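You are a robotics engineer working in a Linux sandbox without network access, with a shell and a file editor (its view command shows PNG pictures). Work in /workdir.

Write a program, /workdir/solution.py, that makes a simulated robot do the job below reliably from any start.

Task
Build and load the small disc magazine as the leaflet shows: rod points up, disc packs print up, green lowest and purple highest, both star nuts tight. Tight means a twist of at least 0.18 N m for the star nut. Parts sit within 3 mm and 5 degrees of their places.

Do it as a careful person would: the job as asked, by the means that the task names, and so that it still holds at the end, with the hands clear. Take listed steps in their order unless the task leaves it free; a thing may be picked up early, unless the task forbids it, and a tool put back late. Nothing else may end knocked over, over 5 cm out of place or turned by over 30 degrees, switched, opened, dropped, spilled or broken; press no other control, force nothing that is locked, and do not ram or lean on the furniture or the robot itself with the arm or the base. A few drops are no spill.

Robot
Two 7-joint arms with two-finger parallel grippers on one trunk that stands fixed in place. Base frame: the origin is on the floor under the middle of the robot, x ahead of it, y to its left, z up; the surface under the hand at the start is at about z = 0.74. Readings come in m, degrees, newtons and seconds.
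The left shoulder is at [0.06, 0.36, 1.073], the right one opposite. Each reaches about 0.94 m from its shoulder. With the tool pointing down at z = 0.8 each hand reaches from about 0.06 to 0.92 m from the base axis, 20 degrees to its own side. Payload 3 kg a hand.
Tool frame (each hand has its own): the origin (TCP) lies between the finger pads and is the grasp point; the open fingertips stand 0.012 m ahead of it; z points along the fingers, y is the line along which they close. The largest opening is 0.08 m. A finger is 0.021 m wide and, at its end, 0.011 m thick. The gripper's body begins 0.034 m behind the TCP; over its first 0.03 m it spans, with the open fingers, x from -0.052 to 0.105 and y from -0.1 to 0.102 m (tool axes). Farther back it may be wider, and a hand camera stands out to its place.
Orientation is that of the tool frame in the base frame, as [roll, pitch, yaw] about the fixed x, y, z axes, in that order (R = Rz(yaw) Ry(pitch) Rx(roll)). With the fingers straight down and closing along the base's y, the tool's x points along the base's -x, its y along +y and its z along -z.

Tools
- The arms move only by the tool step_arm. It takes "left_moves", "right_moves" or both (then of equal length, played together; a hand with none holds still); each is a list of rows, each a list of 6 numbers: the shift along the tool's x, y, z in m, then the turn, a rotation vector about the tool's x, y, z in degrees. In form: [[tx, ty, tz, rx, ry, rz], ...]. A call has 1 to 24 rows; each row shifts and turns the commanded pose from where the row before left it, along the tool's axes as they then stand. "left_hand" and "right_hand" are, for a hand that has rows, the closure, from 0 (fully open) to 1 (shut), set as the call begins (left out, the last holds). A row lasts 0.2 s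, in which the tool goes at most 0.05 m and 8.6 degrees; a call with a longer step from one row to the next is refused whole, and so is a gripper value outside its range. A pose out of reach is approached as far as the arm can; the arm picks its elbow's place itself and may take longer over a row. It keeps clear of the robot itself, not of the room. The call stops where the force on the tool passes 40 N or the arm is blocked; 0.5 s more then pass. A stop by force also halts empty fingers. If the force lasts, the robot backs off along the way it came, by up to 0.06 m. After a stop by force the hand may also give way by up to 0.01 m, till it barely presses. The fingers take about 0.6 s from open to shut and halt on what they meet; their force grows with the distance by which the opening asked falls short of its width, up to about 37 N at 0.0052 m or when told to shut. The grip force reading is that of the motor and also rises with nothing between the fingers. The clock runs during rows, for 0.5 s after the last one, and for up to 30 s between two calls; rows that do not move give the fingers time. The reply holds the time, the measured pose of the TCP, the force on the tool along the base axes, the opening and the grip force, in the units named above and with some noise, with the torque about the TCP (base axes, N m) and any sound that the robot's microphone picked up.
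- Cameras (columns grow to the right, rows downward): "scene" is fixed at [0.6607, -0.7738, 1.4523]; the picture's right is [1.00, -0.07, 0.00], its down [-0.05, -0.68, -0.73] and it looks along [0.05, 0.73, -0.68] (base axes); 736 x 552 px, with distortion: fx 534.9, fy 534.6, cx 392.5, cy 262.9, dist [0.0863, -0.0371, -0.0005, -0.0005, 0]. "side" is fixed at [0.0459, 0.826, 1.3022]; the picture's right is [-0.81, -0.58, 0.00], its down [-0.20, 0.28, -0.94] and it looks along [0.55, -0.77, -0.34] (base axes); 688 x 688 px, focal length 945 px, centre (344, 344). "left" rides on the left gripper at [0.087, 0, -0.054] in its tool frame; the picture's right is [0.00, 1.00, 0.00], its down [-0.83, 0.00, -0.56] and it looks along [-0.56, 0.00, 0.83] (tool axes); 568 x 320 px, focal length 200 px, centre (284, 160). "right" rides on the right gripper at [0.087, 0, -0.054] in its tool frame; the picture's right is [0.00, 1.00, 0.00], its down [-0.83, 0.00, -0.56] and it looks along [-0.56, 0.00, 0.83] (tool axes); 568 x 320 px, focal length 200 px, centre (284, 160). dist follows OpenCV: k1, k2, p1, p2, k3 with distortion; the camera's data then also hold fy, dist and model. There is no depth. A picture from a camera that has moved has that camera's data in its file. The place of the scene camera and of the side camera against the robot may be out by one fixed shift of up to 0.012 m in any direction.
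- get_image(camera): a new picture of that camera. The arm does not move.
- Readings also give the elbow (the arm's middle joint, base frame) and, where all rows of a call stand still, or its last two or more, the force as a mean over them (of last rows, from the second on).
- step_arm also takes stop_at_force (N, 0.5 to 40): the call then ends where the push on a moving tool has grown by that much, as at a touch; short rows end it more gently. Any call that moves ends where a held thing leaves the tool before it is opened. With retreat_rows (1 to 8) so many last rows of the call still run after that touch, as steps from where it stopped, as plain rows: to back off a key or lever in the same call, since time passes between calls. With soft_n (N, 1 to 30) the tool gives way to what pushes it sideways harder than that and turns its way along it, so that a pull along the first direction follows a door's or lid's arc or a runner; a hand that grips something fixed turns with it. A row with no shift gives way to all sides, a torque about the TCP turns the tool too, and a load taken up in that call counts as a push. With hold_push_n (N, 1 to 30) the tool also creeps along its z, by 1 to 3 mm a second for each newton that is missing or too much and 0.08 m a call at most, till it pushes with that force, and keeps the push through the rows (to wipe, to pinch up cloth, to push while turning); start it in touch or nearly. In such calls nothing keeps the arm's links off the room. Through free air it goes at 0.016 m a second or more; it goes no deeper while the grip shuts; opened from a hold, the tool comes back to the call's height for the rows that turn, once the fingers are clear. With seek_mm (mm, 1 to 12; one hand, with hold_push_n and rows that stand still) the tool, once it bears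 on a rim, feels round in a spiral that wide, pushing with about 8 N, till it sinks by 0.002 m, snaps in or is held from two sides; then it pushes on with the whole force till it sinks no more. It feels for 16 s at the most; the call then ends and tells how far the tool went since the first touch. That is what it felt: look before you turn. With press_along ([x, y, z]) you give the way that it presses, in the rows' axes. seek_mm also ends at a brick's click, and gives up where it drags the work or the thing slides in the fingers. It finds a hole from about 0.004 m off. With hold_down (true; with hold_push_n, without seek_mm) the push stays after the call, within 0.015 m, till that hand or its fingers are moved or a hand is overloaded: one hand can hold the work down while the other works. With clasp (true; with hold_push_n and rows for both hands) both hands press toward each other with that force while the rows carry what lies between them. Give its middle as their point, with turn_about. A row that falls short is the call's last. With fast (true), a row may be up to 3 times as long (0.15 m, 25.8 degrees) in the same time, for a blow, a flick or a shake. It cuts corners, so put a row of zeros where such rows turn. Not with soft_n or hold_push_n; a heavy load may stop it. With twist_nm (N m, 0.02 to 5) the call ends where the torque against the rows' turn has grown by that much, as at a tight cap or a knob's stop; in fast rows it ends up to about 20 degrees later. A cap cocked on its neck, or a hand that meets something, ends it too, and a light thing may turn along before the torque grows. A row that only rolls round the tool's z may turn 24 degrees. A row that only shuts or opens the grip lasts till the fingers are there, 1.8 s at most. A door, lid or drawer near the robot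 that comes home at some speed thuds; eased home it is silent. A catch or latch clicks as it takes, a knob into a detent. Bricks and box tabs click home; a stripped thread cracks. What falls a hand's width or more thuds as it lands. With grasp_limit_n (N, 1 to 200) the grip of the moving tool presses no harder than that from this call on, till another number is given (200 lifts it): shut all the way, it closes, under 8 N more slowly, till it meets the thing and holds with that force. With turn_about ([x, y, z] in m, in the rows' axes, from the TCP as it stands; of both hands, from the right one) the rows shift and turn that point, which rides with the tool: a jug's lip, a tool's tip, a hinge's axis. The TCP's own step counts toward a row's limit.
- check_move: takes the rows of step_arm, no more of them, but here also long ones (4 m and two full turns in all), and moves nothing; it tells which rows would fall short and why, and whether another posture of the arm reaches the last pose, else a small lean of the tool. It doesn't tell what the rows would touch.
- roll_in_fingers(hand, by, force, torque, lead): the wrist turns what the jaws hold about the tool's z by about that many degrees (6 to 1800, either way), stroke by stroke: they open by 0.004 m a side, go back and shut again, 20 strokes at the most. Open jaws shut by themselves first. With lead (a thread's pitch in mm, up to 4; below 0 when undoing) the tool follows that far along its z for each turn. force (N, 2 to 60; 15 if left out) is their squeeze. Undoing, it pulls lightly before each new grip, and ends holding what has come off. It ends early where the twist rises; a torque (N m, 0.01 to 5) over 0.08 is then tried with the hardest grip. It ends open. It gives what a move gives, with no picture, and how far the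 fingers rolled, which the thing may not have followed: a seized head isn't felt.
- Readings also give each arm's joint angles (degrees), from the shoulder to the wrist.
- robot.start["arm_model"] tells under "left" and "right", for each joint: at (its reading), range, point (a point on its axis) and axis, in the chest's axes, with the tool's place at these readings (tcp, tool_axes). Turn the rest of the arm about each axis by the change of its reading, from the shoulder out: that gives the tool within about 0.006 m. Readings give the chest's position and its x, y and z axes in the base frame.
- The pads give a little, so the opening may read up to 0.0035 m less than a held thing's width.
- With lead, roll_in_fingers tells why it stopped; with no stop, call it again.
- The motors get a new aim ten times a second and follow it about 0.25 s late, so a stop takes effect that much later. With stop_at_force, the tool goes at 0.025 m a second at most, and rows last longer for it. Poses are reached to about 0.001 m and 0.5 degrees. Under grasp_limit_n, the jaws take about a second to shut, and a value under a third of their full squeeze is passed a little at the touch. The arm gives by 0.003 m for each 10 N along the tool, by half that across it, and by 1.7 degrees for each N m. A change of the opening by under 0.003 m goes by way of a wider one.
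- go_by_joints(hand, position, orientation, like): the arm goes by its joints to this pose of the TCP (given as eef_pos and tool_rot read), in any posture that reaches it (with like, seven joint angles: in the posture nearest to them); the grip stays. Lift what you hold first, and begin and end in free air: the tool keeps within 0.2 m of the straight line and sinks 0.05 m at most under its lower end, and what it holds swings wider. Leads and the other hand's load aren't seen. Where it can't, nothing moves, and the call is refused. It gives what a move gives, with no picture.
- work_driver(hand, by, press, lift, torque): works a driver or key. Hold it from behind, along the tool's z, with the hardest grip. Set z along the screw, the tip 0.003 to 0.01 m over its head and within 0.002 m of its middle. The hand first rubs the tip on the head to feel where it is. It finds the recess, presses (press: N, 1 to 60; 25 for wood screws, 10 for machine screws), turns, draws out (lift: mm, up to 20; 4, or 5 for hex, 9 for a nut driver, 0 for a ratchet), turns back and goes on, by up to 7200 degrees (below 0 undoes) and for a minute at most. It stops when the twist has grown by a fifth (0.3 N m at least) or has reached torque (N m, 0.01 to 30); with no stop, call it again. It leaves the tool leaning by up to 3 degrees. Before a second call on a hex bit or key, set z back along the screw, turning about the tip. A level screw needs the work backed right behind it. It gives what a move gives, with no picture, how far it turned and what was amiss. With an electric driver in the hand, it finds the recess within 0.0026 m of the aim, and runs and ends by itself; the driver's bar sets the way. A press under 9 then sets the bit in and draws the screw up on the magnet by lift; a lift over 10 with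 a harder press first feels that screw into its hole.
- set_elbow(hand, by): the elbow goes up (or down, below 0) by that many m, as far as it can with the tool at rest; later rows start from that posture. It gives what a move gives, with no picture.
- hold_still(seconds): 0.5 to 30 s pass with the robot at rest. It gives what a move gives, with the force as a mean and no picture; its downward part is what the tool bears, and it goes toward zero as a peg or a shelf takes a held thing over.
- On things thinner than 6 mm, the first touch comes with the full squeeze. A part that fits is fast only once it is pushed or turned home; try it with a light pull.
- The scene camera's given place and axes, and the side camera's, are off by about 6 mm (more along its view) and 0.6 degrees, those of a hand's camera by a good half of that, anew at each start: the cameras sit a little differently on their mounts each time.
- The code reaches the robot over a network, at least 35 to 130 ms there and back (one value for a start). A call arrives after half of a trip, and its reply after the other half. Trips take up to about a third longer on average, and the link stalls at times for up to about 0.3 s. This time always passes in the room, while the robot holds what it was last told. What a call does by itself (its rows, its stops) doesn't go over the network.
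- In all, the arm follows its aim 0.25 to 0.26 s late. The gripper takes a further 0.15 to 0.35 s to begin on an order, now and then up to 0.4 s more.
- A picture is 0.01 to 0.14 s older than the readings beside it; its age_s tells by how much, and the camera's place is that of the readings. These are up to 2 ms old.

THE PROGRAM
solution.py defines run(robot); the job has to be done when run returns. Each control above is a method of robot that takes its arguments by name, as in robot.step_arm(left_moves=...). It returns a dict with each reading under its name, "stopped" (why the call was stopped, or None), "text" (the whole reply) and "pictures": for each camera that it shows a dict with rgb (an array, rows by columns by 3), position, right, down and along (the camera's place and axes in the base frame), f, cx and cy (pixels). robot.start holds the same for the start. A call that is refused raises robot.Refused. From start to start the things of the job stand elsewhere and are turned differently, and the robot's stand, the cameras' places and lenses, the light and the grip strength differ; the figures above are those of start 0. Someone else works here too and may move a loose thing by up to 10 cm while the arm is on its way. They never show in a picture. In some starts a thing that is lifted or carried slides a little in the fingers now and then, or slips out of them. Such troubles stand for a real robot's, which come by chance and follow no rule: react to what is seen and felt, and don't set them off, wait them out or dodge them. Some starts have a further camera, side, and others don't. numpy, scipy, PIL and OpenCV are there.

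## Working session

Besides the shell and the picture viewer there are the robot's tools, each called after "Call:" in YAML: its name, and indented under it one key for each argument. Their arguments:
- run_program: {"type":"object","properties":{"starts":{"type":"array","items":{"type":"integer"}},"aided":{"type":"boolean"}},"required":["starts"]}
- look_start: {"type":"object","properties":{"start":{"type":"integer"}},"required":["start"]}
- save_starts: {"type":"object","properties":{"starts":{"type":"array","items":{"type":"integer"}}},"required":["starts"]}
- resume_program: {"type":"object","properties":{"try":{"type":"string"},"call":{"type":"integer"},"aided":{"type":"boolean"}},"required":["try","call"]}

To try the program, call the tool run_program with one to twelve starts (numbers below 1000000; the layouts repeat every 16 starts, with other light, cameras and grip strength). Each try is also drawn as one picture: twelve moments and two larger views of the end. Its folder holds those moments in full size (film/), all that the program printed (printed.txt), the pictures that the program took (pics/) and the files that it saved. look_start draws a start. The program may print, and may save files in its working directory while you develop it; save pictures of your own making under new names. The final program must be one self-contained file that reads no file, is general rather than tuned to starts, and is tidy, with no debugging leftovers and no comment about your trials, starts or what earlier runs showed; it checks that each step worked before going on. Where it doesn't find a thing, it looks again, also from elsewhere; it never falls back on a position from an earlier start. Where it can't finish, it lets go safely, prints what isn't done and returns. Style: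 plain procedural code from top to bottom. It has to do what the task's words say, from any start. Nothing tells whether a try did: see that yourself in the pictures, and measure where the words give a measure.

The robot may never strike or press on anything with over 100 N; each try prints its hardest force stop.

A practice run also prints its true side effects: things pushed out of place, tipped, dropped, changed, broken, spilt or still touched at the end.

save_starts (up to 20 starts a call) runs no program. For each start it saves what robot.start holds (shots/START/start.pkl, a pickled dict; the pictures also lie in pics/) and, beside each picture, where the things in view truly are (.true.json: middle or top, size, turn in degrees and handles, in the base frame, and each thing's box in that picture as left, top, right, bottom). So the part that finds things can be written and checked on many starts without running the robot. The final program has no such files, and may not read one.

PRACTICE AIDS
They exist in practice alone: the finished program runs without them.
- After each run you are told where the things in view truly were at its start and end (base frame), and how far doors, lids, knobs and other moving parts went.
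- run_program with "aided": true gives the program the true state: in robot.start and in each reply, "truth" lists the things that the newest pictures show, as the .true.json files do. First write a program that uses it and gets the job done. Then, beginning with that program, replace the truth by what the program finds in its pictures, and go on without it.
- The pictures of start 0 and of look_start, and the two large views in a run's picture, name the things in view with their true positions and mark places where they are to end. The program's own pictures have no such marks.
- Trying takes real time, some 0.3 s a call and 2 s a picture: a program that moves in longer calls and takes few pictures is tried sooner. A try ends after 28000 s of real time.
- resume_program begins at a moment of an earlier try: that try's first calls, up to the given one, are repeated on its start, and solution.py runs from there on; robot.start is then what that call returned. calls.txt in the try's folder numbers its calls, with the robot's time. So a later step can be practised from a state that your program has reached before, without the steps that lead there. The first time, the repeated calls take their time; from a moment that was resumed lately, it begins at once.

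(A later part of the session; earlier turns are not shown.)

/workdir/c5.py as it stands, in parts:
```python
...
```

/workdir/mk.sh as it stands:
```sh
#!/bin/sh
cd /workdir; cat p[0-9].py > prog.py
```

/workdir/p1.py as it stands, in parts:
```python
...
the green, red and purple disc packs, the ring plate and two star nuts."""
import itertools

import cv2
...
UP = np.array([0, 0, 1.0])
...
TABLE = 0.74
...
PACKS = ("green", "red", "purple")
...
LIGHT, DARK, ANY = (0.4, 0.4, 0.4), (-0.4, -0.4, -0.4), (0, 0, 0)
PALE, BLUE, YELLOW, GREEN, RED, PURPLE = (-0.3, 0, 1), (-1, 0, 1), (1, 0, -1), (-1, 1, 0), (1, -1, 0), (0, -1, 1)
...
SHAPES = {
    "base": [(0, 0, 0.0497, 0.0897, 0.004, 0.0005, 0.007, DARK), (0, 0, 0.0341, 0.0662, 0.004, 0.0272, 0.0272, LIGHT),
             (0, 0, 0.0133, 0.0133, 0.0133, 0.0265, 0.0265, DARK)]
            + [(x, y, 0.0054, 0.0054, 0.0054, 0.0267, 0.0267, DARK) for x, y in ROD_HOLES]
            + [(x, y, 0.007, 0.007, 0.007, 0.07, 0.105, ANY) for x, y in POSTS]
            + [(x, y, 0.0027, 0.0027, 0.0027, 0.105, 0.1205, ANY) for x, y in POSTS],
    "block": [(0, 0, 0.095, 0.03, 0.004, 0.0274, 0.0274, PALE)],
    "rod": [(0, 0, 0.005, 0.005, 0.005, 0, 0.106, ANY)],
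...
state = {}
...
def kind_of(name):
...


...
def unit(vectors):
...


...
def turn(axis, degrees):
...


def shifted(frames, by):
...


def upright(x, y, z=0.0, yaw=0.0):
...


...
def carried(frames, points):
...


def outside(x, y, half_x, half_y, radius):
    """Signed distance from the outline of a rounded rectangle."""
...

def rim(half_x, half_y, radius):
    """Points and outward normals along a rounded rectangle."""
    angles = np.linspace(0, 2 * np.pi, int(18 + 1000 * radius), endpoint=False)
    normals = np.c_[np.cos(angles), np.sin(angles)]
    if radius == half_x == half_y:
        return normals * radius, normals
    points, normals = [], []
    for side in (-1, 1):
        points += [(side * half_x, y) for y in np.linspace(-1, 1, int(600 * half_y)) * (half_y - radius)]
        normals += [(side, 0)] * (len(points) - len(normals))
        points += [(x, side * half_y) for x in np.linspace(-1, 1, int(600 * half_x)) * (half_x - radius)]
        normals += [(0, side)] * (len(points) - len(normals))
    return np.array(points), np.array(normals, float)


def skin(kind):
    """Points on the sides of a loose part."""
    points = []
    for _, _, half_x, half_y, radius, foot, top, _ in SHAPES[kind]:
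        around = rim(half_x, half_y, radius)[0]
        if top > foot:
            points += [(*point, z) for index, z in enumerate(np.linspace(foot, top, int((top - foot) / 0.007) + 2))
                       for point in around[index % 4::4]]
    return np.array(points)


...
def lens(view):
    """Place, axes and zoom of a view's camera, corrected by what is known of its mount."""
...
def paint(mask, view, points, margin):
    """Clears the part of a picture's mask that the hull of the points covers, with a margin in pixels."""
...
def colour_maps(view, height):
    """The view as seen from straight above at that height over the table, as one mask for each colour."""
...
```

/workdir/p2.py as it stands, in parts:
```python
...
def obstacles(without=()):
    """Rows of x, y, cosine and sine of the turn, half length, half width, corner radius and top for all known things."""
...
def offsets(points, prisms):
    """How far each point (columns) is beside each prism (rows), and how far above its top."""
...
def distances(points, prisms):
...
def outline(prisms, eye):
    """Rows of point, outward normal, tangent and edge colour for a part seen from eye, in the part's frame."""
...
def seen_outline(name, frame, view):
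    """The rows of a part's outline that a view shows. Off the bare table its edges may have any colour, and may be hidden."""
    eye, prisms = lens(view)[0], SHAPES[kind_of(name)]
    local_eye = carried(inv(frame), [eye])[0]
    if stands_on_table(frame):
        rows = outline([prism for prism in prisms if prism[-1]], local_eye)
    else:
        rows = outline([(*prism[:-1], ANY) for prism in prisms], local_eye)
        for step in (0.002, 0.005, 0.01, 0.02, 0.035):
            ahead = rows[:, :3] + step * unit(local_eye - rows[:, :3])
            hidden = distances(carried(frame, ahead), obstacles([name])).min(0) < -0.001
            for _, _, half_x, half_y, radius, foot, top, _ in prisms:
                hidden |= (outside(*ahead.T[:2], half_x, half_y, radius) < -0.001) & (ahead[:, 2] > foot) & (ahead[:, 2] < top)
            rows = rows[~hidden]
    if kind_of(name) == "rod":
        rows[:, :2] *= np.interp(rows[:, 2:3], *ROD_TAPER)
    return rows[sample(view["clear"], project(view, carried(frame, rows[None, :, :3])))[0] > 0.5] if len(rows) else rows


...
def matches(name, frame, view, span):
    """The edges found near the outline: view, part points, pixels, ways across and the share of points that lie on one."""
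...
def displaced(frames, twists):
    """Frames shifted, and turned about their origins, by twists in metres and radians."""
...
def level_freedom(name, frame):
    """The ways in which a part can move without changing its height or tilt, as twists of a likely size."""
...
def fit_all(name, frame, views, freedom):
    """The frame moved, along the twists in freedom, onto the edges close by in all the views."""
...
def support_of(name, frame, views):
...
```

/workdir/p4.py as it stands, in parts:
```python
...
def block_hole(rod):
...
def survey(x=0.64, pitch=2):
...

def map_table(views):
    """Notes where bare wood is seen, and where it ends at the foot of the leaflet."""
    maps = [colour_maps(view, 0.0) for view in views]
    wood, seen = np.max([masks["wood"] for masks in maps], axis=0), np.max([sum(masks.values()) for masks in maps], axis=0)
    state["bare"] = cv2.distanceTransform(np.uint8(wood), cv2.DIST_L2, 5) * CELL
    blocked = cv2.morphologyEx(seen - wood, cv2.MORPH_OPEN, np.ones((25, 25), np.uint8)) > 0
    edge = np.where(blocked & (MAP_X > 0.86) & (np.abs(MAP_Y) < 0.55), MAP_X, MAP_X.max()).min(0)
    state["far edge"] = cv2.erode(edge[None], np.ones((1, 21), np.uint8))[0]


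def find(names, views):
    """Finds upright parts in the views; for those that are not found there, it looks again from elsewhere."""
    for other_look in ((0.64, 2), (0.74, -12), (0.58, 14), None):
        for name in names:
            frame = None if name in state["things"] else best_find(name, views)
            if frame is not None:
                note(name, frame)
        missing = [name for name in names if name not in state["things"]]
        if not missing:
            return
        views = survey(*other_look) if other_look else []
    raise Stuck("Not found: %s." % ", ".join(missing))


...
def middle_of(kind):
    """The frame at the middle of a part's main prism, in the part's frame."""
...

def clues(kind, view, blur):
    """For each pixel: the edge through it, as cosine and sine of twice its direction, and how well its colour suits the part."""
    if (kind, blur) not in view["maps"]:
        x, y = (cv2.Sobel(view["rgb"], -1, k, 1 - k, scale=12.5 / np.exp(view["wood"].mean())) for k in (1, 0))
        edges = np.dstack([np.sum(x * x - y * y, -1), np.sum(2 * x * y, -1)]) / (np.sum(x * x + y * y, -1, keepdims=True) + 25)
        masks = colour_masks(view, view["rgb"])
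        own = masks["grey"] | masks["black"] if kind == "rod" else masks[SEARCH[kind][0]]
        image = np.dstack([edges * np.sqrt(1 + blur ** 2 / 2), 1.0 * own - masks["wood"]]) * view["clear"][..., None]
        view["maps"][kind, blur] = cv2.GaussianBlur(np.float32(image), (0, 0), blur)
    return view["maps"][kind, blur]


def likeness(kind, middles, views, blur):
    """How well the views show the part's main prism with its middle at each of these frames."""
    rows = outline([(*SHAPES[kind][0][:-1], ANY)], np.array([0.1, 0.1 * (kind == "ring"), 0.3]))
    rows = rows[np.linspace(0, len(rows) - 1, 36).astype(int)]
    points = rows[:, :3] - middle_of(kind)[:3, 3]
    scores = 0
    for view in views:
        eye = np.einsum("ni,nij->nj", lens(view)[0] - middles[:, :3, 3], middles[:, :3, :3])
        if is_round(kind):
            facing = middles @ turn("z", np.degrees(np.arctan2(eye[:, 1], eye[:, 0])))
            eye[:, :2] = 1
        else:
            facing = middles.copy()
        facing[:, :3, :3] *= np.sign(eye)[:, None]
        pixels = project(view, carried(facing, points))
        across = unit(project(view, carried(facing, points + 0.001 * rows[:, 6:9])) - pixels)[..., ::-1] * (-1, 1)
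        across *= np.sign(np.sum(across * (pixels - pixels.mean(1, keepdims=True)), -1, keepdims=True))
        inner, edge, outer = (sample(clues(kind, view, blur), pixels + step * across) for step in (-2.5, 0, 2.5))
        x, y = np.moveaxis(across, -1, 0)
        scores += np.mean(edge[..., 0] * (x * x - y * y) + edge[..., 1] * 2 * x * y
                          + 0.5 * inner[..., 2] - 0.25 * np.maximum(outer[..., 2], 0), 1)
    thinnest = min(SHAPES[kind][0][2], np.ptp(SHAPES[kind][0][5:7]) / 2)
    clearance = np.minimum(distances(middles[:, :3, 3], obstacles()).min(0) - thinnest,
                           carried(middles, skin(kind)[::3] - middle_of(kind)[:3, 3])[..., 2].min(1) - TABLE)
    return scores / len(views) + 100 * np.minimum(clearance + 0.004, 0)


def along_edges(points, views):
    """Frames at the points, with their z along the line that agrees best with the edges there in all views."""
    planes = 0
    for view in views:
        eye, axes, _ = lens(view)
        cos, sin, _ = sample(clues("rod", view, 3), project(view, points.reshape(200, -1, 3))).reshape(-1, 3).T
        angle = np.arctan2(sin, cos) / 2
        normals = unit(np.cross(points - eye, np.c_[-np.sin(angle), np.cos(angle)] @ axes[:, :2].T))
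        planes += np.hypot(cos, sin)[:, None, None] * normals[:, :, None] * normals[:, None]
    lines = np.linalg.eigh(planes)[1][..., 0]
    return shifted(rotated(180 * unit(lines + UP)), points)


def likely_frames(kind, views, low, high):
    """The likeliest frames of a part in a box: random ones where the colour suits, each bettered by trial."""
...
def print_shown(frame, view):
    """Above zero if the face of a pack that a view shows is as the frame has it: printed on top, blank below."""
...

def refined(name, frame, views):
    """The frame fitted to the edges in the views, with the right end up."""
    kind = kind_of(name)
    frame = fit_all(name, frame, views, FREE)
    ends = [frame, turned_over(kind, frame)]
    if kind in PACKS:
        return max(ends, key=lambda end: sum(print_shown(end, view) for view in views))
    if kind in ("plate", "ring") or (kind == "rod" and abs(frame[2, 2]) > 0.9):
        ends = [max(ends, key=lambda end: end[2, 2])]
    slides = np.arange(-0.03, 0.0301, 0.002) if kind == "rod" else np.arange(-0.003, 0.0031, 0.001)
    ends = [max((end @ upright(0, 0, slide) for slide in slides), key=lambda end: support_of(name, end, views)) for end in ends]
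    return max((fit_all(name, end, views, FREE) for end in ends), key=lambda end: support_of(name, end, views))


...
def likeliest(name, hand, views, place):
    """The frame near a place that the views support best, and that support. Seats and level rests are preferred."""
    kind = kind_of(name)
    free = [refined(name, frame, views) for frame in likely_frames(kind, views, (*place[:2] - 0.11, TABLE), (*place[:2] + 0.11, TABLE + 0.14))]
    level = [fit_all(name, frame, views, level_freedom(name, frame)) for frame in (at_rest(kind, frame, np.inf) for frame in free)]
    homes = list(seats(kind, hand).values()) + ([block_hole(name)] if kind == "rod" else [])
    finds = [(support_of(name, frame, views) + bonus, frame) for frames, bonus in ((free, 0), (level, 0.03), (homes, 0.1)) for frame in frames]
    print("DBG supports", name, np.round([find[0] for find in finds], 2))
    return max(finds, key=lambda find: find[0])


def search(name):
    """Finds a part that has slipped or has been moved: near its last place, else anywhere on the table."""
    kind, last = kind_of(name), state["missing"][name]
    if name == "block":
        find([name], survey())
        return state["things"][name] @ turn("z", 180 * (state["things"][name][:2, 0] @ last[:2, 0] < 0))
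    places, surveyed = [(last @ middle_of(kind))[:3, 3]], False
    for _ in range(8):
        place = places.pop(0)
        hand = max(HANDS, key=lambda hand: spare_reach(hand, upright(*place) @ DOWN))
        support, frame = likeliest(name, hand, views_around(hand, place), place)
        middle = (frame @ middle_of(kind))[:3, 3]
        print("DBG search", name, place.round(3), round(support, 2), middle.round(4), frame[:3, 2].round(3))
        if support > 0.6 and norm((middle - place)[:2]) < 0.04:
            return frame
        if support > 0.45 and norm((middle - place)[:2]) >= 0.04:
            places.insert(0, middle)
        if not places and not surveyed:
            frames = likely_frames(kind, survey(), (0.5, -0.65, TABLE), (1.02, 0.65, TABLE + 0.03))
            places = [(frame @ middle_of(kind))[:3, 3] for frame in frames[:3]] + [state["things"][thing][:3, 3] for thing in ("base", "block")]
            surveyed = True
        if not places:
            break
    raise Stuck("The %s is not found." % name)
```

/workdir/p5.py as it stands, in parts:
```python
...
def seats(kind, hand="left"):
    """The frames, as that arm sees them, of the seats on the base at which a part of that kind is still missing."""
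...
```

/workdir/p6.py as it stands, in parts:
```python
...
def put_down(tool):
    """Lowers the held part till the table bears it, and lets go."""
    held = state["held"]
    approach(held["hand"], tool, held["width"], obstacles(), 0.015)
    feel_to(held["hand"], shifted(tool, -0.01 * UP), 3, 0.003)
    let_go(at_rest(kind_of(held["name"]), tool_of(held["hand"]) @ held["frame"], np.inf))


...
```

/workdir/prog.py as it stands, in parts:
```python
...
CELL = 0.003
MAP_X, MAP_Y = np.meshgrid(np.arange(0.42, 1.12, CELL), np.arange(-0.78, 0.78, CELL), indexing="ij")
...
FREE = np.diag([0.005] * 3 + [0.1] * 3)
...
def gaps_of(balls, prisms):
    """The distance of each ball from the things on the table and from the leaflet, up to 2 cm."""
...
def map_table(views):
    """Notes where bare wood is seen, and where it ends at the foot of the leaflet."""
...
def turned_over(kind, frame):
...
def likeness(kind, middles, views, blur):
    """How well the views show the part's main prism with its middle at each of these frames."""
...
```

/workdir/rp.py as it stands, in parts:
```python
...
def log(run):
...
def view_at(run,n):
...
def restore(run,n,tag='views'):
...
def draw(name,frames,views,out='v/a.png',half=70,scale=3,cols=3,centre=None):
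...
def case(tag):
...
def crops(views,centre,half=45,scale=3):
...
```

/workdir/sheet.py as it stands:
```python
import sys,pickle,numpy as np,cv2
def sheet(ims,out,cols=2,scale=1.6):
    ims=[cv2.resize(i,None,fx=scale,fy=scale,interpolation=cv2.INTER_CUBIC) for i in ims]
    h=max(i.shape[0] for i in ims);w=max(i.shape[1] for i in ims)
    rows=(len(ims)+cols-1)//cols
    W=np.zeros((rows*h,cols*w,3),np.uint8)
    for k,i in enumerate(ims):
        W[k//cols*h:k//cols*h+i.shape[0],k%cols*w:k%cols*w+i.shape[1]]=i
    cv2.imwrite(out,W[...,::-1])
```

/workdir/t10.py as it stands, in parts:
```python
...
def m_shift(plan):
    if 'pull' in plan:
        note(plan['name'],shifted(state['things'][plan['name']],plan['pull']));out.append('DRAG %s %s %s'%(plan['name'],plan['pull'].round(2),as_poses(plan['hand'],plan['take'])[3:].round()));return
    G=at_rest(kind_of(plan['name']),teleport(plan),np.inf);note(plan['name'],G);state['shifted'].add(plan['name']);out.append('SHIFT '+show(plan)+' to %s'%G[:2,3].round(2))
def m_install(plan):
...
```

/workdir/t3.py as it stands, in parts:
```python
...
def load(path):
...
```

```bash
cd /workdir && cat > ed.py <<'E'
def sub(f,a,b):
    s=open(f).read(); assert s.count(a)==1,(f,a[:60],s.count(a)); open(f,'w').write(s.replace(a,b))
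def swap(f,start,end,new):
    s=open(f).read(); a=s.index(start); b=s.index(end,a+1) if end else len(s); open(f,'w').write(s[:a]+new+s[b:])
E
python - <<'E'
from ed import *
sub('p1.py','''(0, 0, 0.0133, 0.0133, 0.0133, 0.0265, 0.0265, DARK)]''','''(0, 0, 0.0341, 0.0662, 0.004, 0.007, 0.0272, None), (0, 0, 0.0133, 0.0133, 0.0133, 0.0265, 0.0265, DARK)]''')
sub('p1.py','''"block": [(0, 0, 0.095, 0.03, 0.004, 0.0274, 0.0274, PALE)],''','''"block": [(0, 0, 0.095, 0.03, 0.004, 0.0274, 0.0274, PALE), (0, 0, 0.095, 0.03, 0.004, 0, 0.0274, None)],''')
sub('p4.py','''def clues(kind, view, blur):''','''def without_known(view):
    """The view with the outlines of the known things blanked out."""
    for name, frame in state["things"].items():
        rows = outline([(*prism[:-1], ANY) for prism in SHAPES[kind_of(name)]], carried(inv(frame), [lens(view)[0]])[0])
        for ends in carried(frame, rows[:, None, :3] + rows[:, None, 6:9] * [[-0.002], [0.002]]):
            paint(view["clear"], view, ends, 1)
    return view


def clues(kind, view, blur):''')
sub('p4.py','''    planes = 0
''','''    planes = 0.02 * np.diag(UP)
''')
sub('p4.py','planes += np.hypot','planes = planes + np.hypot')
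sub('p4.py','''    clearance = np.minimum(distances(middles[:, :3, 3], obstacles()).min(0) - thinnest,
                           carried(middles, skin(kind)[::3] - middle_of(kind)[:3, 3])[..., 2].min(1) - TABLE)
    return scores / len(views) + 100 * np.minimum(clearance + 0.004, 0)''','''    clearance = np.minimum(gaps_of(np.c_[middles[:, :3, 3], np.full(len(middles), thinnest)], obstacles()),
                           carried(middles, skin(kind)[::3] - middle_of(kind)[:3, 3])[..., 2].min(1) - TABLE)
    return scores / len(views) + 100 * np.minimum(clearance + 0.003, 0)''')
sub('p4.py','''    kind = kind_of(name)
    free = [refined''','''    kind, views = kind_of(name), [without_known(view) for view in views]
    free = [refined''')
sub('p4.py','''def search(name):''','''def hints(name, views):
    """Places where single views from afar show something like the part, likeliest first."""
    kind, places = kind_of(name), []
    finds = [(support_of(name, fit_all(name, frame, [view], FREE), [view]), (frame @ middle_of(kind))[:3, 3]) for view in map(without_known, views)
             for frame in likely_frames(kind, [view], (0.5, view["position"][1] - 0.33, TABLE), (1.05, view["position"][1] + 0.33, TABLE + 0.02))]
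    print("DBG hints", [(round(float(support), 2), place.round(2)[:2].tolist()) for support, place in sorted(finds, key=lambda find: -find[0])[:8]])
    for _, place in sorted(finds, key=lambda find: -find[0]):
        if all(norm(place - other) > 0.07 for other in places):
            places.append(place)
    return places


def search(name):''')
sub('p4.py','''            frames = likely_frames(kind, survey(), (0.5, -0.65, TABLE), (1.02, 0.65, TABLE + 0.03))
            places = [(frame @ middle_of(kind))[:3, 3] for frame in frames[:3]] + [state''','''            places = hints(name, survey())[:3] + [state''')
E
./mk.sh; export OMP_NUM_THREADS=1; (python c5.py rod '020_4*' '020_5[3-6]*' > v/o1.txt 2>&1 &  python c5.py rod '020_57*' '020_6*' > v/o2.txt 2>&1; wait); cat v/o1.txt v/o2.txt
```

```text
020_49_258 rod 2 0.98 err [0 0 0] tilt 0 0 dir 0 -87.0 off 2 [0.88 0.88 0.63 0.63 0.15 0.15 0.18 0.13 0.98] 26s
020_53_140 rod 1 0.91 err [0 0 0] tilt 0 0 dir -148 -120.0 off 32 [0.91 0.91 0.64 0.64 0.11 0.13 0.12 0.1  0.18] 27s
020_55_126 rod 3 0.49 err [-28   3  -1] tilt 108 90 dir 174 -96.0 off 49 [0.47 0.47 0.49 0.4  0.41 0.38 0.38 0.39 0.13 0.14 0.22 0.13 0.12] 43s
020_55_138 rod 3 0.49 err [-27   6 -12] tilt 98 90 dir 180 -96.0 off 50 [0.44 0.49 0.23 0.37 0.12 0.14 0.21 0.11 0.12] 31s
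020_56_360 rod 3 0.75 err [1 0 0] tilt 89 90 dir 88 -2.0 off 35 [0.75 0.75 0.16 0.18 0.18 0.21] 25s
020_56_376 rod 3 0.80 err [ 1  0 -1] tilt 89 90 dir 88 -2.0 off 3 [0.8  0.76 0.13 0.15 0.17 0.16] 24s
020_56_403 rod 3 0.91 err [0 1 0] tilt 90 90 dir 90 0.0 off 106 [0.89 0.91 0.11 0.13 0.16 0.17] 25s
020_56_415 rod 3 0.97 err [0 1 0] tilt 90 90 dir 90 0.0 off 109 [0.94 0.97 0.13 0.15 0.12 0.15] 23s
020_56_437 rod 3 0.74 err [ 323 -167   12] tilt 89 90 dir 94 0.0 off 284 [0.74 0.72 0.72 0.72 0.11 0.1  0.14 0.13] 30s
020_57_360 rod 3 0.64 err [ 0  1 -1] tilt 88 90 dir -158 -68.0 off 52 [0.64 0.55 0.11 0.14 0.21] 26s
020_57_375 rod 3 0.66 err [ 0  1 -1] tilt 88 90 dir -158 -68.0 off 61 [0.66 0.58 0.1  0.1  0.14] 26s
020_57_387 rod 3 0.63 err [ 0  1 -1] tilt 89 90 dir -158 -68.0 off 1 [0.63 0.53 0.12 0.11 0.21] 24s
020_57_399 rod 3 0.67 err [ 0  1 -1] tilt 88 90 dir -158 -68.0 off 55 [0.67 0.58 0.12 0.15 0.15] 23s
020_57_411 rod 3 0.65 err [ 0  1 -1] tilt 89 90 dir -158 -68.0 off 3 [0.65 0.53 0.12 0.11 0.22] 24s
020_57_423 rod 3 0.65 err [ 0  1 -1] tilt 88 90 dir -158 -68.0 off 48 [0.65 0.56 0.1  0.11 0.16] 27s
020_57_445 rod 3 0.44 err [ 303 -168   77] tilt 65 90 dir -141 -68.0 off 281 [0.36 0.44 0.32 0.35 0.17 0.18 0.14 0.14 0.1  0.12 0.11] 45s
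020_57_457 rod 3 0.45 err [ 306 -170   76] tilt 112 90 dir 45 -68.0 off 267 [0.34 0.38 0.45 0.38 0.18 0.18 0.17 0.16 0.11 0.13 0.18] 44s
020_62_170 rod 4 1.02 err [1 1 0] tilt 0 0 dir 0 -76.0 off 1 [0.92 0.64 0.16 0.11 0.11 0.1  1.02] 18s
020_62_353 rod 4 0.86 err [0 0 0] tilt 90 90 dir 93 2.0 off 123 [0.85 0.12 0.13 0.86 0.03 0.03 0.11 0.13 0.14 0.17 0.13] 33s
020_62_365 rod 4 0.14 err [  69 -232   56] tilt 0 90 dir 0 2.0 off 197 [0.07 0.06 0.07 0.03 0.03 0.03 0.12 0.11 0.13 0.14 0.1 ] 33s
```

```bash
cd /workdir && cat > c6.py <<'E'
from rp import *
from c3 import rod_truth
name,t,V=case('020_56_437'); print(state['far edge'][::12].round(2), MAP_Y[0,::12].round(2))
a=crops(V,(0.956,-0.276,0.757),60,1.5)
name,t,V=case('020_55_126'); V=[without_known(v) for v in V]
T=shifted(turn('z',174)@turn('y',90),t['centre'])@upright(0,0,-.053)
print([round(matches(name,T,v,2)[-1],2) for v in V],[len(seen_outline(name,T,v)) for v in V])
F=fit_all(name,T,V,FREE); print(F[:3,2:].T,[round(matches(name,F,v,2)[-1],2) for v in V])
print([round(support_of(name,F@upright(0,0,d),V),2) for d in np.arange(-.03,.031,.004)])
print([round(support_of(name,turned_over('rod',F)@upright(0,0,d),V),2) for d in np.arange(-.03,.031,.004)])
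fr=likely_frames('rod',V,(.64,-.21,.74),(.86,0,.88)); M=np.array([T]+fr)@middle_of('rod'); print(M[:,:3,3],M[:,:3,2],likeness('rod',M,V,.7))
for v in V: v['raw']=v['raw']*(0.6+0.4*v['clear'][...,None])
draw(name,[F],V,'v/b.png',half=55,scale=3.2)
from sheet import sheet
sheet(a,'v/c.png',6,1)
A=cv2.imread('v/b.png');B=cv2.imread('v/c.png');W=np.zeros((A.shape[0]+B.shape[0],A.shape[1],3),np.uint8);W[:len(A)]=A;W[len(A):,:B.shape[1]]=B;cv2.imwrite('v/a.png',W)
E
python c6.py
```

```text
[1.12 1.12 1.12 1.12 1.12 1.12 1.12 1.12 1.12 1.12 1.12 1.12 1.12 1.12 0.95 0.95 0.95 0.95 0.94 0.94 0.94 0.94 0.94 0.94 1.12 1.12 1.12 1.12 1.12 1.12 1.12 1.12 1.12 1.12 1.12 1.12 1.12 1.12 1.12
 1.12 1.12 1.12 1.12 1.12] [-0.78 -0.74 -0.71 -0.67 -0.64 -0.6  -0.56 -0.53 -0.49 -0.46 -0.42 -0.38 -0.35 -0.31 -0.28 -0.24 -0.2  -0.17 -0.13 -0.1  -0.06 -0.02  0.01  0.05  0.08  0.12  0.16  0.19  0.23  0.26  0.3   0.34  0.37
  0.41  0.44  0.48  0.52  0.55  0.59  0.62  0.66  0.7   0.73  0.77]
[np.float64(0.35), np.float64(0.4), np.float64(0.65), np.float64(0.72), np.float64(0.53), np.float64(0.42)] [75, 62, 66, 64, 79, 66]
[[-0.9886  0.101   0.1119]
 [ 0.7503 -0.0998  0.762 ]] [np.float64(0.65), np.float64(0.55), np.float64(0.71), np.float64(0.73), np.float64(0.47), np.float64(0.67)]
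[np.float64(0.34), np.float64(0.37), np.float64(0.43), np.float64(0.4), np.float64(0.59), np.float64(0.55), np.float64(0.47), np.float64(0.58), np.float64(0.62), np.float64(0.62), np.float64(0.51), np.float64(0.57), np.float64(0.54), np.float64(0.53), np.float64(0.51), np.float64(0.49)]
[np.float64(0.45), np.float64(0.48), np.float64(0.52), np.float64(0.51), np.float64(0.56), np.float64(0.52), np.float64(0.61), np.float64(0.6), np.float64(0.63), np.float64(0.58), np.float64(0.57), np.float64(0.56), np.float64(0.46), np.float64(0.48), np.float64(0.43), np.float64(0.37)]
[[ 0.698  -0.095   0.773 ]
 [ 0.67   -0.0909  0.7687]
 [ 0.6721 -0.0884  0.761 ]
 [ 0.6823 -0.0907  0.771 ]] [[-0.9945  0.1045  0.    ]
 [ 0.9449 -0.1155  0.3063]
 [ 0.9861 -0.0633  0.1536]
 [ 0.9923  0.0115  0.1234]] [0.5882 0.6728 0.6548 0.6431]
```

View /workdir/v/a.png

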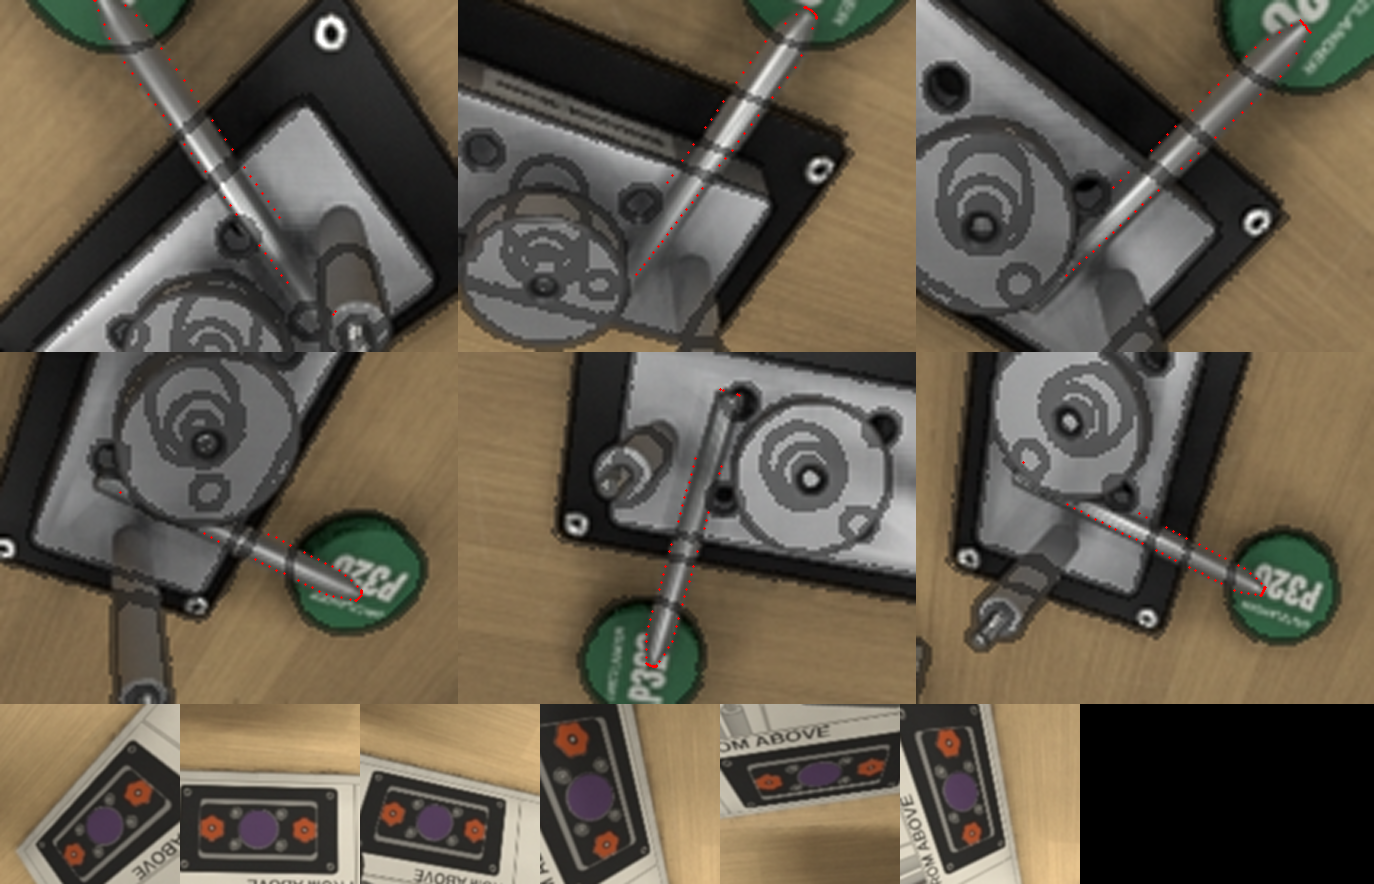

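```bash
cd /workdir && python - <<'E'
from rp import *
import os
for s in (48,49,52,53,55,56,57,60,62):
    run='020_start%d'%s; restore(run,36,'step'); L=log(run)
    T=[t for n,kw,r in L[:37] for t in (r.get('truth') or []) if t['name']=='leaflet']
    e=state['far edge']; y=MAP_Y[0][e<1.05]
    print(s,T[0]['centre'],T[0]['size'],T[0]['yaw'],'edge',e.min().round(3),np.median(e[e<1.05]).round(3),y.min().round(3),y.max().round(3),'truth y',round(T[0]['centre'][1]-max(T[0]['size'])/2,3),round(T[0]['centre'][1]+max(T[0]['size'])/2,3))
E
```

```text
48 [1.084, -0.096, 0.873] [0.42, 0.193, 0.265] -85.0 edge 0.984 0.987 -0.219 0.138 truth y -0.306 0.114
49 [1.076, 0.144, 0.873] [0.42, 0.193, 0.265] -82.0 edge 0.861 0.969 -0.579 0.372 truth y -0.066 0.354
52 [1.077, 0.03, 0.873] [0.42, 0.193, 0.265] -98.0 edge 0.861 0.996 -0.579 0.267 truth y -0.18 0.24
53 [1.075, 0.147, 0.873] [0.42, 0.193, 0.265] -81.0 edge 0.861 0.966 -0.579 0.384 truth y -0.063 0.357
55 [1.052, -0.026, 0.873] [0.42, 0.193, 0.265] -80.0 edge 0.861 0.939 -0.144 0.579 truth y -0.236 0.184
56 [1.034, -0.154, 0.873] [0.42, 0.193, 0.265] -86.0 edge 0.936 0.939 -0.279 0.078 truth y -0.364 0.056
57 [1.097, -0.125, 0.873] [0.42, 0.193, 0.265] -90.0 edge 0.861 1.008 -0.24 0.579 truth y -0.335 0.085
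60 [1.091, -0.139, 0.873] [0.42, 0.193, 0.265] -92.0 edge 0.999 1.002 -0.255 0.102 truth y -0.349 0.071
62 [1.075, 0.028, 0.873] [0.42, 0.193, 0.265] -87.0 edge 0.978 0.978 -0.036 0.264 truth y -0.182 0.238
```

```bash
cd /workdir && cat > c7.py <<'E'
from rp import *
from sheet import sheet
ims=[]
for s in (48,49,52,55,56,57,60,62):
    run='020_start%d'%s; restore(run,36,'step'); L=log(run)
    T=[t for n,kw,r in L[:37] for t in (r.get('truth') or []) if t['name']=='leaflet'][0]
    V=[view_at(run,i) for i in range(37) if L[i][0]=='get_image']
    map_table(V)
    e=state['far edge']; im=np.uint8(np.dstack([np.clip(state['bare']*4000,0,150)+80*(state['bare']>0)]*3))
    im[MAP_X>=e[None],0]=255
    c=carried(upright(*T['centre'][:2],0,T['yaw']),[(-.21,-.0965,0),(.21,-.0965,0),(.21,.0965,0),(-.21,.0965,0)])
    cv2.polylines(im,[np.int32(np.c_[(c[:,1]+.78)/CELL,(c[:,0]-.42)/CELL])],True,(0,255,0),1)
    ims.append(im)
sheet(ims,'v/a.png',3,1)
E
python c7.py
```

```text
(no output)
```

View /workdir/v/a.png

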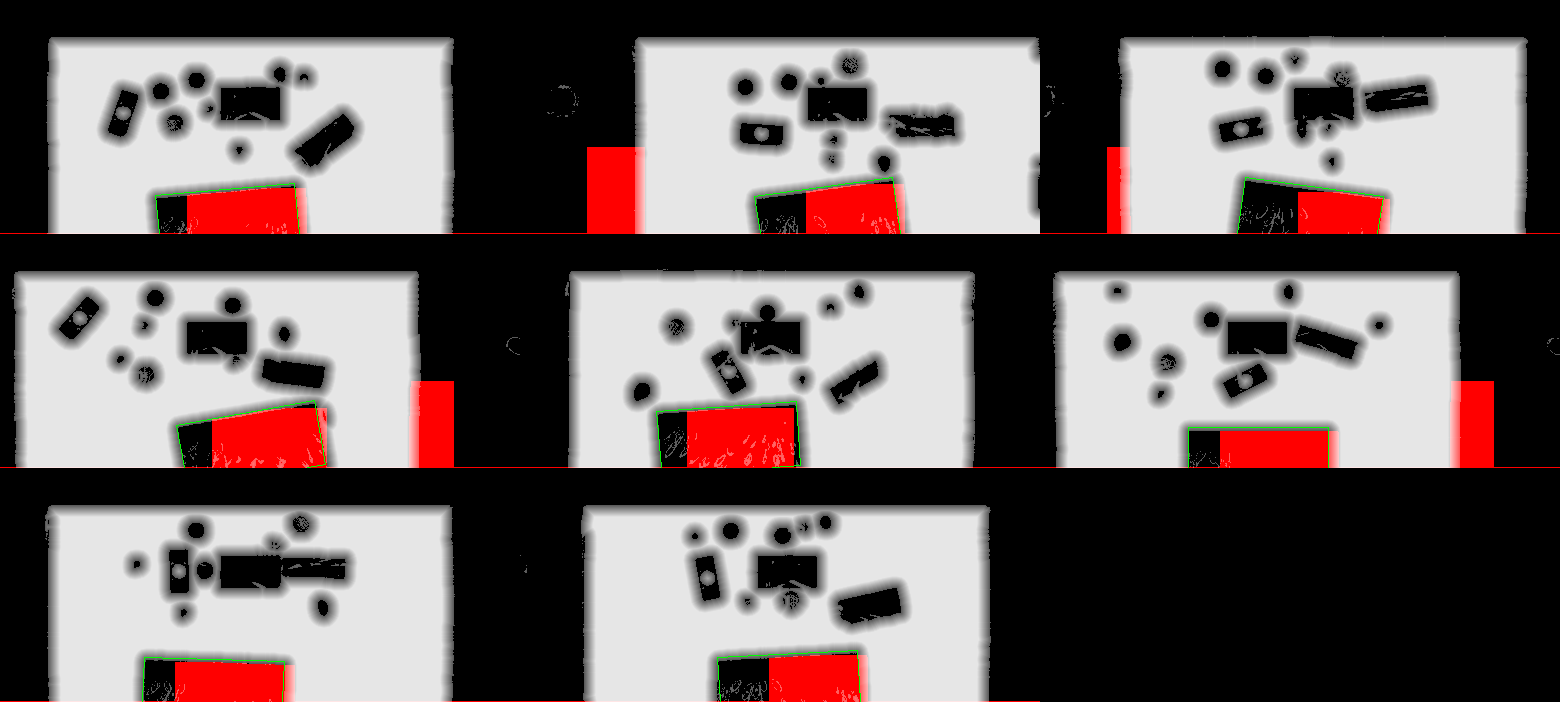

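```bash
cd /workdir && python - <<'E'
from ed import *
swap('p4.py','def map_table','def find(','''def map_table(views):
    """Notes where bare wood is seen, and where it ends at the foot of the leaflet."""
    maps = [colour_maps(view, 0.0) for view in views]
    wood = np.max([cv2.morphologyEx(masks["wood"], cv2.MORPH_OPEN, np.ones((5, 5), np.uint8)) for masks in maps], axis=0)
    seen = np.max([sum(masks.values()) for masks in maps], axis=0)
    state["bare"] = cv2.distanceTransform(np.uint8(wood), cv2.DIST_L2, 5) * CELL
    blocked = cv2.morphologyEx(seen - wood, cv2.MORPH_OPEN, np.ones((25, 11), np.uint8)) > 0
    edge = np.where(blocked & (MAP_X > 0.88) & (wood.mean(0) > 0.25), MAP_X, MAP_X.max()).min(0)
    state["far edge"] = cv2.erode(edge[None], np.ones((1, 15), np.uint8))[0]


''')
sub('p4.py','''def likeness(kind, middles, views, blur):''','''def intrusion(kind, middles):
    """How deep a part with its middle at each of these frames would be in the table, the leaflet or another thing."""
    core = carried(middles, [(0, 0, z) for z in (np.linspace(-0.048, 0.048, 7) if kind == "rod" else [0])])
    if kind == "rod":
        core[..., 2] = np.where(np.abs(middles[:, 2:3, 2]) > 0.9, np.maximum(core[..., 2], middles[:, 2:3, 3] - 0.015), core[..., 2])
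    thinnest = min(SHAPES[kind][0][2], np.ptp(SHAPES[kind][0][5:7]) / 2)
    gaps = gaps_of(np.pad(core.reshape(-1, 3), ((0, 0), (0, 1)), constant_values=thinnest), obstacles()).reshape(len(core), -1).min(1)
    lowest = carried(middles, skin(kind)[::3] - middle_of(kind)[:3, 3])[..., 2].min(1)
    return np.maximum(-np.minimum(gaps, lowest - TABLE) - 0.0025, 0)


def likeness(kind, middles, views, blur):''')
swap('p4.py','''    thinnest = min(SHAPES[kind][0][2], np.ptp(SHAPES[kind][0][5:7]) / 2)
    clearance''','def along_edges','''    return scores / len(views) - 100 * intrusion(kind, middles)


''')
swap('p4.py','def refined','def hints','''def refined(name, frame, views, freedom):
    """The frame fitted to the edges in the views, with the right end up."""
    kind = kind_of(name)
    frame = fit_all(name, frame, views, freedom)
    ends = [frame, turned_over(kind, frame)]
    if kind in PACKS:
        return max(ends, key=lambda end: sum(print_shown(end, view) for view in views))
    if kind in ("plate", "ring") or (kind == "rod" and abs(frame[2, 2]) > 0.9):
        return max(ends, key=lambda end: end[2, 2])
    slides = np.arange(-0.02, 0.0201, 0.002) if kind == "rod" else np.arange(-0.003, 0.0031, 0.001)
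    ends = [max((end @ upright(0, 0, slide) for slide in slides), key=lambda end: support_of(name, end, views)) for end in ends]
    return max((fit_all(name, end, views, freedom) for end in ends), key=lambda end: support_of(name, end, views))


def at_rest(kind, frame, ground=TABLE):
    """The frame tipped onto the nearest side and set on the ground at that height."""
    tilt = np.degrees(np.arccos(np.clip(frame[2, 2], -1, 1)))
    tip = np.radians(90 * round(tilt / 90) - tilt) * unit(np.cross(UP, frame[:3, 2]))
    frame = displaced(frame @ middle_of(kind), np.r_[0, 0, 0, tip]) @ inv(middle_of(kind))
    return shifted(frame, (ground - carried(frame, skin(kind))[:, 2].min()) * UP)


def ground_under(point):
    side, above = offsets(point[None], obstacles())
    return point[2] - above[(side < 0) & (above > 0)].min(initial=point[2] - TABLE)


def likeliest(name, hand, views, place):
    """The frame near a place that the views support best, and that support. Seats and level rests are preferred."""
    kind, views = kind_of(name), [without_known(view) for view in views]
    homes = list(seats(kind, hand).values()) + ([block_hole(name)] if kind == "rod" else [])
    finds = [(support_of(name, home, views) + 0.1, home) for home in homes]
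    for rough in likely_frames(kind, views, (*place[:2] - 0.11, TABLE), (*place[:2] + 0.11, TABLE + 0.14)):
        free = refined(name, rough, views, FREE)
        ground = ground_under((free @ middle_of(kind))[:3, 3])
        level = at_rest(kind, free, ground)
        level = at_rest(kind, refined(name, level, views, level_freedom(name, level)), ground)
        finds += [(support_of(name, frame, views) + bonus - 50 * intrusion(kind, frame[None] @ middle_of(kind))[0], frame)
                  for frame, bonus in ((free, 0), (level, 0.05))]
    print("DBG supports", name, np.round([find[0] for find in finds], 2))
    return max(finds, key=lambda find: find[0])


''')
sub('p5.py','at_rest(kind, frame, np.inf)','at_rest(kind, frame)')
sub('p6.py','@ held["frame"], np.inf))','@ held["frame"]))')
sub('t10.py',',np.inf)',')')
sub('p1.py','import itertools\n','import functools\nimport itertools\n')
sub('p1.py','def rim(','@functools.cache\ndef rim(')
sub('p1.py','def skin(','@functools.cache\ndef skin(')
swap('p2.py','        for step in (0.002, 0.005','    if kind_of(name) == "rod"','''        ahead = rows[:, :3] + np.multiply.outer((0.002, 0.005, 0.01, 0.02, 0.035), unit(local_eye - rows[:, :3]))
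        ahead = ahead.reshape(-1, 3)
        hidden = distances(carried(frame, ahead), obstacles([name])).min(0) < -0.001
        for _, _, half_x, half_y, radius, foot, top, _ in prisms:
            hidden |= (outside(*ahead.T[:2], half_x, half_y, radius) < -0.001) & (ahead[:, 2] > foot) & (ahead[:, 2] < top)
        rows = rows[~hidden.reshape(5, -1).any(0)]
''')
E
./mk.sh; sed -i 's/for i in range(37) if/for i in range(11) if/' c7.py; python c7.py; python -c "
import cv2;a=cv2.imread('v/a.png');cv2.imwrite('v/a.png',cv2.resize(a,None,fx=.6,fy=.6,interpolation=cv2.INTER_AREA))"; python - <<'E'
# refresh the far edge in the stored cases
from rp import *
import os
for s in sorted({f.split('_')[1] for f in os.listdir('cases')}):
    run='020_start'+s; L=log(run); fs=glob.glob('cases/020_%s_*'%s); c=pickle.load(open(fs[0],'rb')); state.update(c['state']); state['robot']=types.SimpleNamespace(start=c['start'])
    map_table([view_at(run,i) for i in range(11) if L[i][0]=='get_image'])
    for f in fs:
        c=pickle.load(open(f,'rb')); c['state']['far edge']=state['far edge']; pickle.dump(c,open(f,'wb'))
E
export OMP_NUM_THREADS=1; (python c5.py rod '020_4*' '020_5[3-6]*' > v/o1.txt 2>&1 &  python c5.py rod '020_57_3[67]*' '020_57_44*' '020_6*' > v/o2.txt 2>&1; wait); cat v/o1.txt v/o2.txt
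```

```text
020_49_258 rod 2 0.98 err [0 0 0] tilt 0 0 dir 0 -87.0 off 2 [0.15 0.15 0.18 0.13 0.98 0.76 0.66] 16s
020_53_140 rod 1 0.91 err [0 0 0] tilt 0 0 dir -130 -120.0 off 32 [0.11 0.13 0.12 0.1  0.18 0.75 0.64 0.76 0.65 0.91 0.64 0.75 0.56] 14s
020_55_126 rod 3 0.43 err [-29   3  -1] tilt 109 90 dir 173 -96.0 off 49 [ 0.13  0.14  0.22  0.13  0.12  0.43 -0.86  0.39 -0.42  0.37 -0.85] 23s
020_55_138 rod 3 0.31 err [-28   4  -8] tilt 103 90 dir 177 -96.0 off 50 [ 0.12  0.14  0.21  0.11  0.12  0.26 -1.    0.18 -0.95  0.31 -0.78] 21s
020_56_360 rod 3 0.77 err [1 0 0] tilt 90 90 dir 88 -2.0 off 35 [0.16 0.18 0.18 0.21 0.75 0.77] 14s
020_56_376 rod 3 0.81 err [ 1  0 -1] tilt 89 90 dir 88 -2.0 off 3 [0.13 0.15 0.17 0.16 0.81 0.79] 14s
020_56_403 rod 3 0.93 err [0 1 0] tilt 90 90 dir 90 0.0 off 106 [0.11 0.13 0.16 0.17 0.88 0.93] 19s
020_56_415 rod 3 0.99 err [0 1 0] tilt 90 90 dir 90 0.0 off 109 [0.13 0.15 0.12 0.15 0.94 0.99] 19s
020_56_437 rod 3 0.66 err [ 321 -168   14] tilt 90 90 dir 94 0.0 off 284 [0.11 0.1  0.14 0.13 0.48 0.52 0.66 0.52] 26s
020_57_360 rod 3 0.66 err [0 1 0] tilt 90 90 dir -158 -68.0 off 52 [0.11 0.14 0.21 0.65 0.66] 19s
020_57_375 rod 3 0.69 err [0 1 0] tilt 90 90 dir -158 -68.0 off 61 [0.1  0.1  0.14 0.67 0.69] 16s
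020_57_445 rod 3 0.41 err [ 298 -172   80] tilt 66 90 dir -141 -68.0 off 281 [ 0.1   0.12  0.11  0.36 -0.96  0.41 -1.34  0.32 -0.89  0.35 -0.18] 26s
020_62_170 rod 4 1.02 err [1 1 0] tilt 0 0 dir 0 -76.0 off 1 [0.16 0.11 0.11 0.1  1.02 0.77 0.7 ] 12s
020_62_353 rod 4 0.87 err [0 0 0] tilt 90 90 dir 93 2.0 off 123 [0.11 0.13 0.14 0.17 0.13 0.77 0.87 0.02 0.13] 17s
020_62_365 rod 4 0.16 err [  39 -175    8] tilt 90 90 dir -96 2.0 off 197 [ 0.12  0.11  0.13  0.14  0.1  -0.03  0.15 -0.24 -0.04  0.1   0.16 -0.07 -0.04] 25s
```

View /workdir/v/a.png

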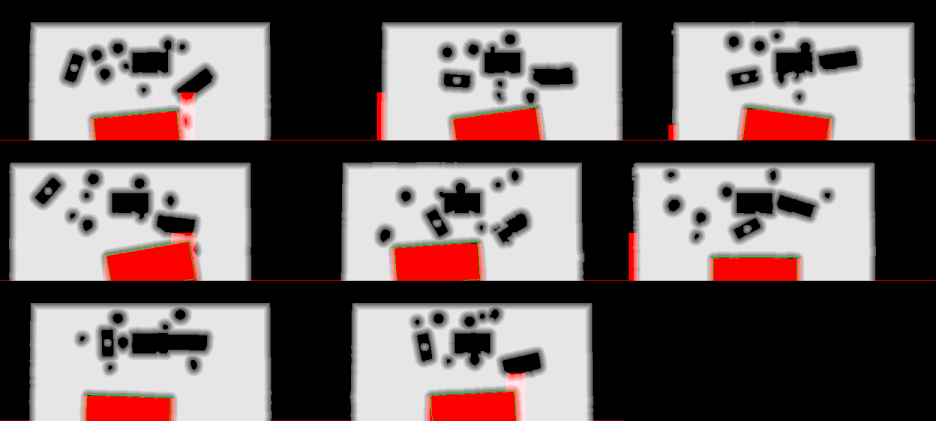

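```bash
cd /workdir && python - <<'E'
from ed import *
sub('p4.py','''    edge = np.where(blocked & (MAP_X > 0.88) & (wood.mean(0) > 0.25), MAP_X, MAP_X.max()).min(0)
    state["far edge"] = cv2.erode(edge[None], np.ones((1, 15), np.uint8))[0]''','''    edge = np.where(blocked & (MAP_X > (MAP_X * wood).max(0)) & (wood.mean(0) > 0.25), MAP_X, MAP_X.max()).min(0)
    state["far edge"] = cv2.erode(edge[None], np.ones((1, 21), np.uint8))[0]''')
sub('p4.py','''    return np.maximum(-np.minimum(gaps, lowest - TABLE) - 0.0025, 0)''','''    before = np.interp(middles[:, 1, 3], MAP_Y[0], state["far edge"]) - middles[:, 0, 3]
    return np.maximum(-np.min([gaps, lowest - TABLE, before - 0.005], axis=0) - 0.0025, 0)''')
sub('p4.py','1.0 * own - masks["wood"]','1.5 * own - 0.5 - 0.5 * masks["wood"]')
swap('p4.py','def ground_under','def likeliest','''def ground_under(kind, frame):
    """The height of the highest thing under a part."""
    prisms = obstacles()
    side, above = offsets(carried(frame, skin(kind)), prisms)
    return (prisms[((side < -0.002) & (above > 0)).any(1), -1] - 0.0007).max(initial=TABLE)


''')
sub('p4.py','ground_under((free @ middle_of(kind))[:3, 3])','ground_under(kind, free)')
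sub('p4.py','np.arange(-0.02, 0.0201, 0.002)','np.arange(-0.03, 0.0301, 0.002)')
E
./mk.sh; python c7.py; python -c "
import cv2;a=cv2.imread('v/a.png');cv2.imwrite('v/a.png',cv2.resize(a,None,fx=.5,fy=.5,interpolation=cv2.INTER_AREA))"; export OMP_NUM_THREADS=1; (python c5.py rod '020_55*' '020_56_4*' '020_57_36*' > v/o1.txt 2>&1 &  python c5.py cylinder,plate,nut,ring,green,red,purple '020_49*' '020_5[37]*'  '020_60*' > v/o2.txt 2>&1; wait); cat v/o1.txt v/o2.txt
```

```text
020_55_126 rod 3 0.61 err [ 0  0 -1] tilt 90 90 dir 174 -96.0 off 49 [0.13 0.14 0.22 0.13 0.12 0.45 0.58 0.38 0.6  0.39 0.44 0.4  0.61] 29s
020_55_138 rod 3 0.65 err [ 0 -1 -1] tilt 90 90 dir 171 -96.0 off 50 [0.12 0.14 0.21 0.11 0.12 0.18 0.65 0.18 0.65] 20s
020_56_403 rod 3 0.92 err [0 1 0] tilt 90 90 dir 90 0.0 off 106 [0.11 0.13 0.16 0.17 0.88 0.92] 15s
020_56_415 rod 3 0.99 err [0 1 0] tilt 90 90 dir 90 0.0 off 109 [0.13 0.15 0.12 0.15 0.94 0.99] 16s
020_56_437 rod 3 0.66 err [ 317 -207    6] tilt 92 90 dir -85 0.0 off 284 [0.11 0.1  0.14 0.13 0.65 0.51 0.66 0.51 0.54 0.55 0.6  0.57] 34s
020_57_360 rod 3 0.66 err [ 0  1 -1] tilt 90 90 dir -158 -68.0 off 52 [0.11 0.14 0.21 0.65 0.66] 20s
020_49_070 cylinder 0.83 err [0 0 0] tilt 0 0 dir 0 43.0 off 0 [0.83 0.22 0.37 0.41 0.25 0.44 0.24 0.31 0.24] 18s
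020_49_105 cylinder 0.84 err [0 0 0] tilt 0 0 dir 0 43.0 off 7 [0.84 0.13 0.32 0.34 0.34 0.31 0.23] 15s
020_49_207 nut 1 0.99 err [0 0 0] tilt 0 0 dir -155 78.0 off 1 [0.11 0.14 0.89 0.98 0.62 0.47 0.88 0.99 0.89 0.98] 16s
020_53_069 cylinder 0.83 err [ 0 -1  0] tilt 0 0 dir 0 -154.0 off 0 [0.83 0.19 0.34 0.31 0.24 0.29 0.27 0.33 0.27] 17s
020_53_126 ring 1.05 err [0 0 0] tilt 0 0 dir 25 120.0 off 0 [0.1  1.   1.05 1.   1.05 1.   1.05 1.   1.05] 11s
020_57_124 plate 1.05 err [0 1 0] tilt 0 0 dir -82 138.0 off 98 [ 0.16  0.9   1.05 -0.03  1.05 -0.11  1.05 -0.06  1.05] 12s
020_57_136 plate 1.05 err [-1  1  0] tilt 0 0 dir -156 138.0 off 0 [ 0.11  0.17  1.05 -0.1   1.05 -0.15  1.05 -0.08  1.05] 13s
020_57_203 ring 1.05 err [0 1 0] tilt 0 0 dir -147 114.0 off 43 [0.11 1.   1.05 1.   1.05 1.   1.05 1.   1.05] 15s
020_57_215 ring 1.05 err [0 1 0] tilt 0 0 dir 21 114.0 off 19 [0.12 1.   1.05 1.   1.05 1.   1.05 1.   1.05] 15s
020_60_066 cylinder 0.75 err [ 8 13 -1] tilt 90 90 dir 59 -30.0 off 12 [0.22 0.72 0.75 0.71 0.74] 16s
```

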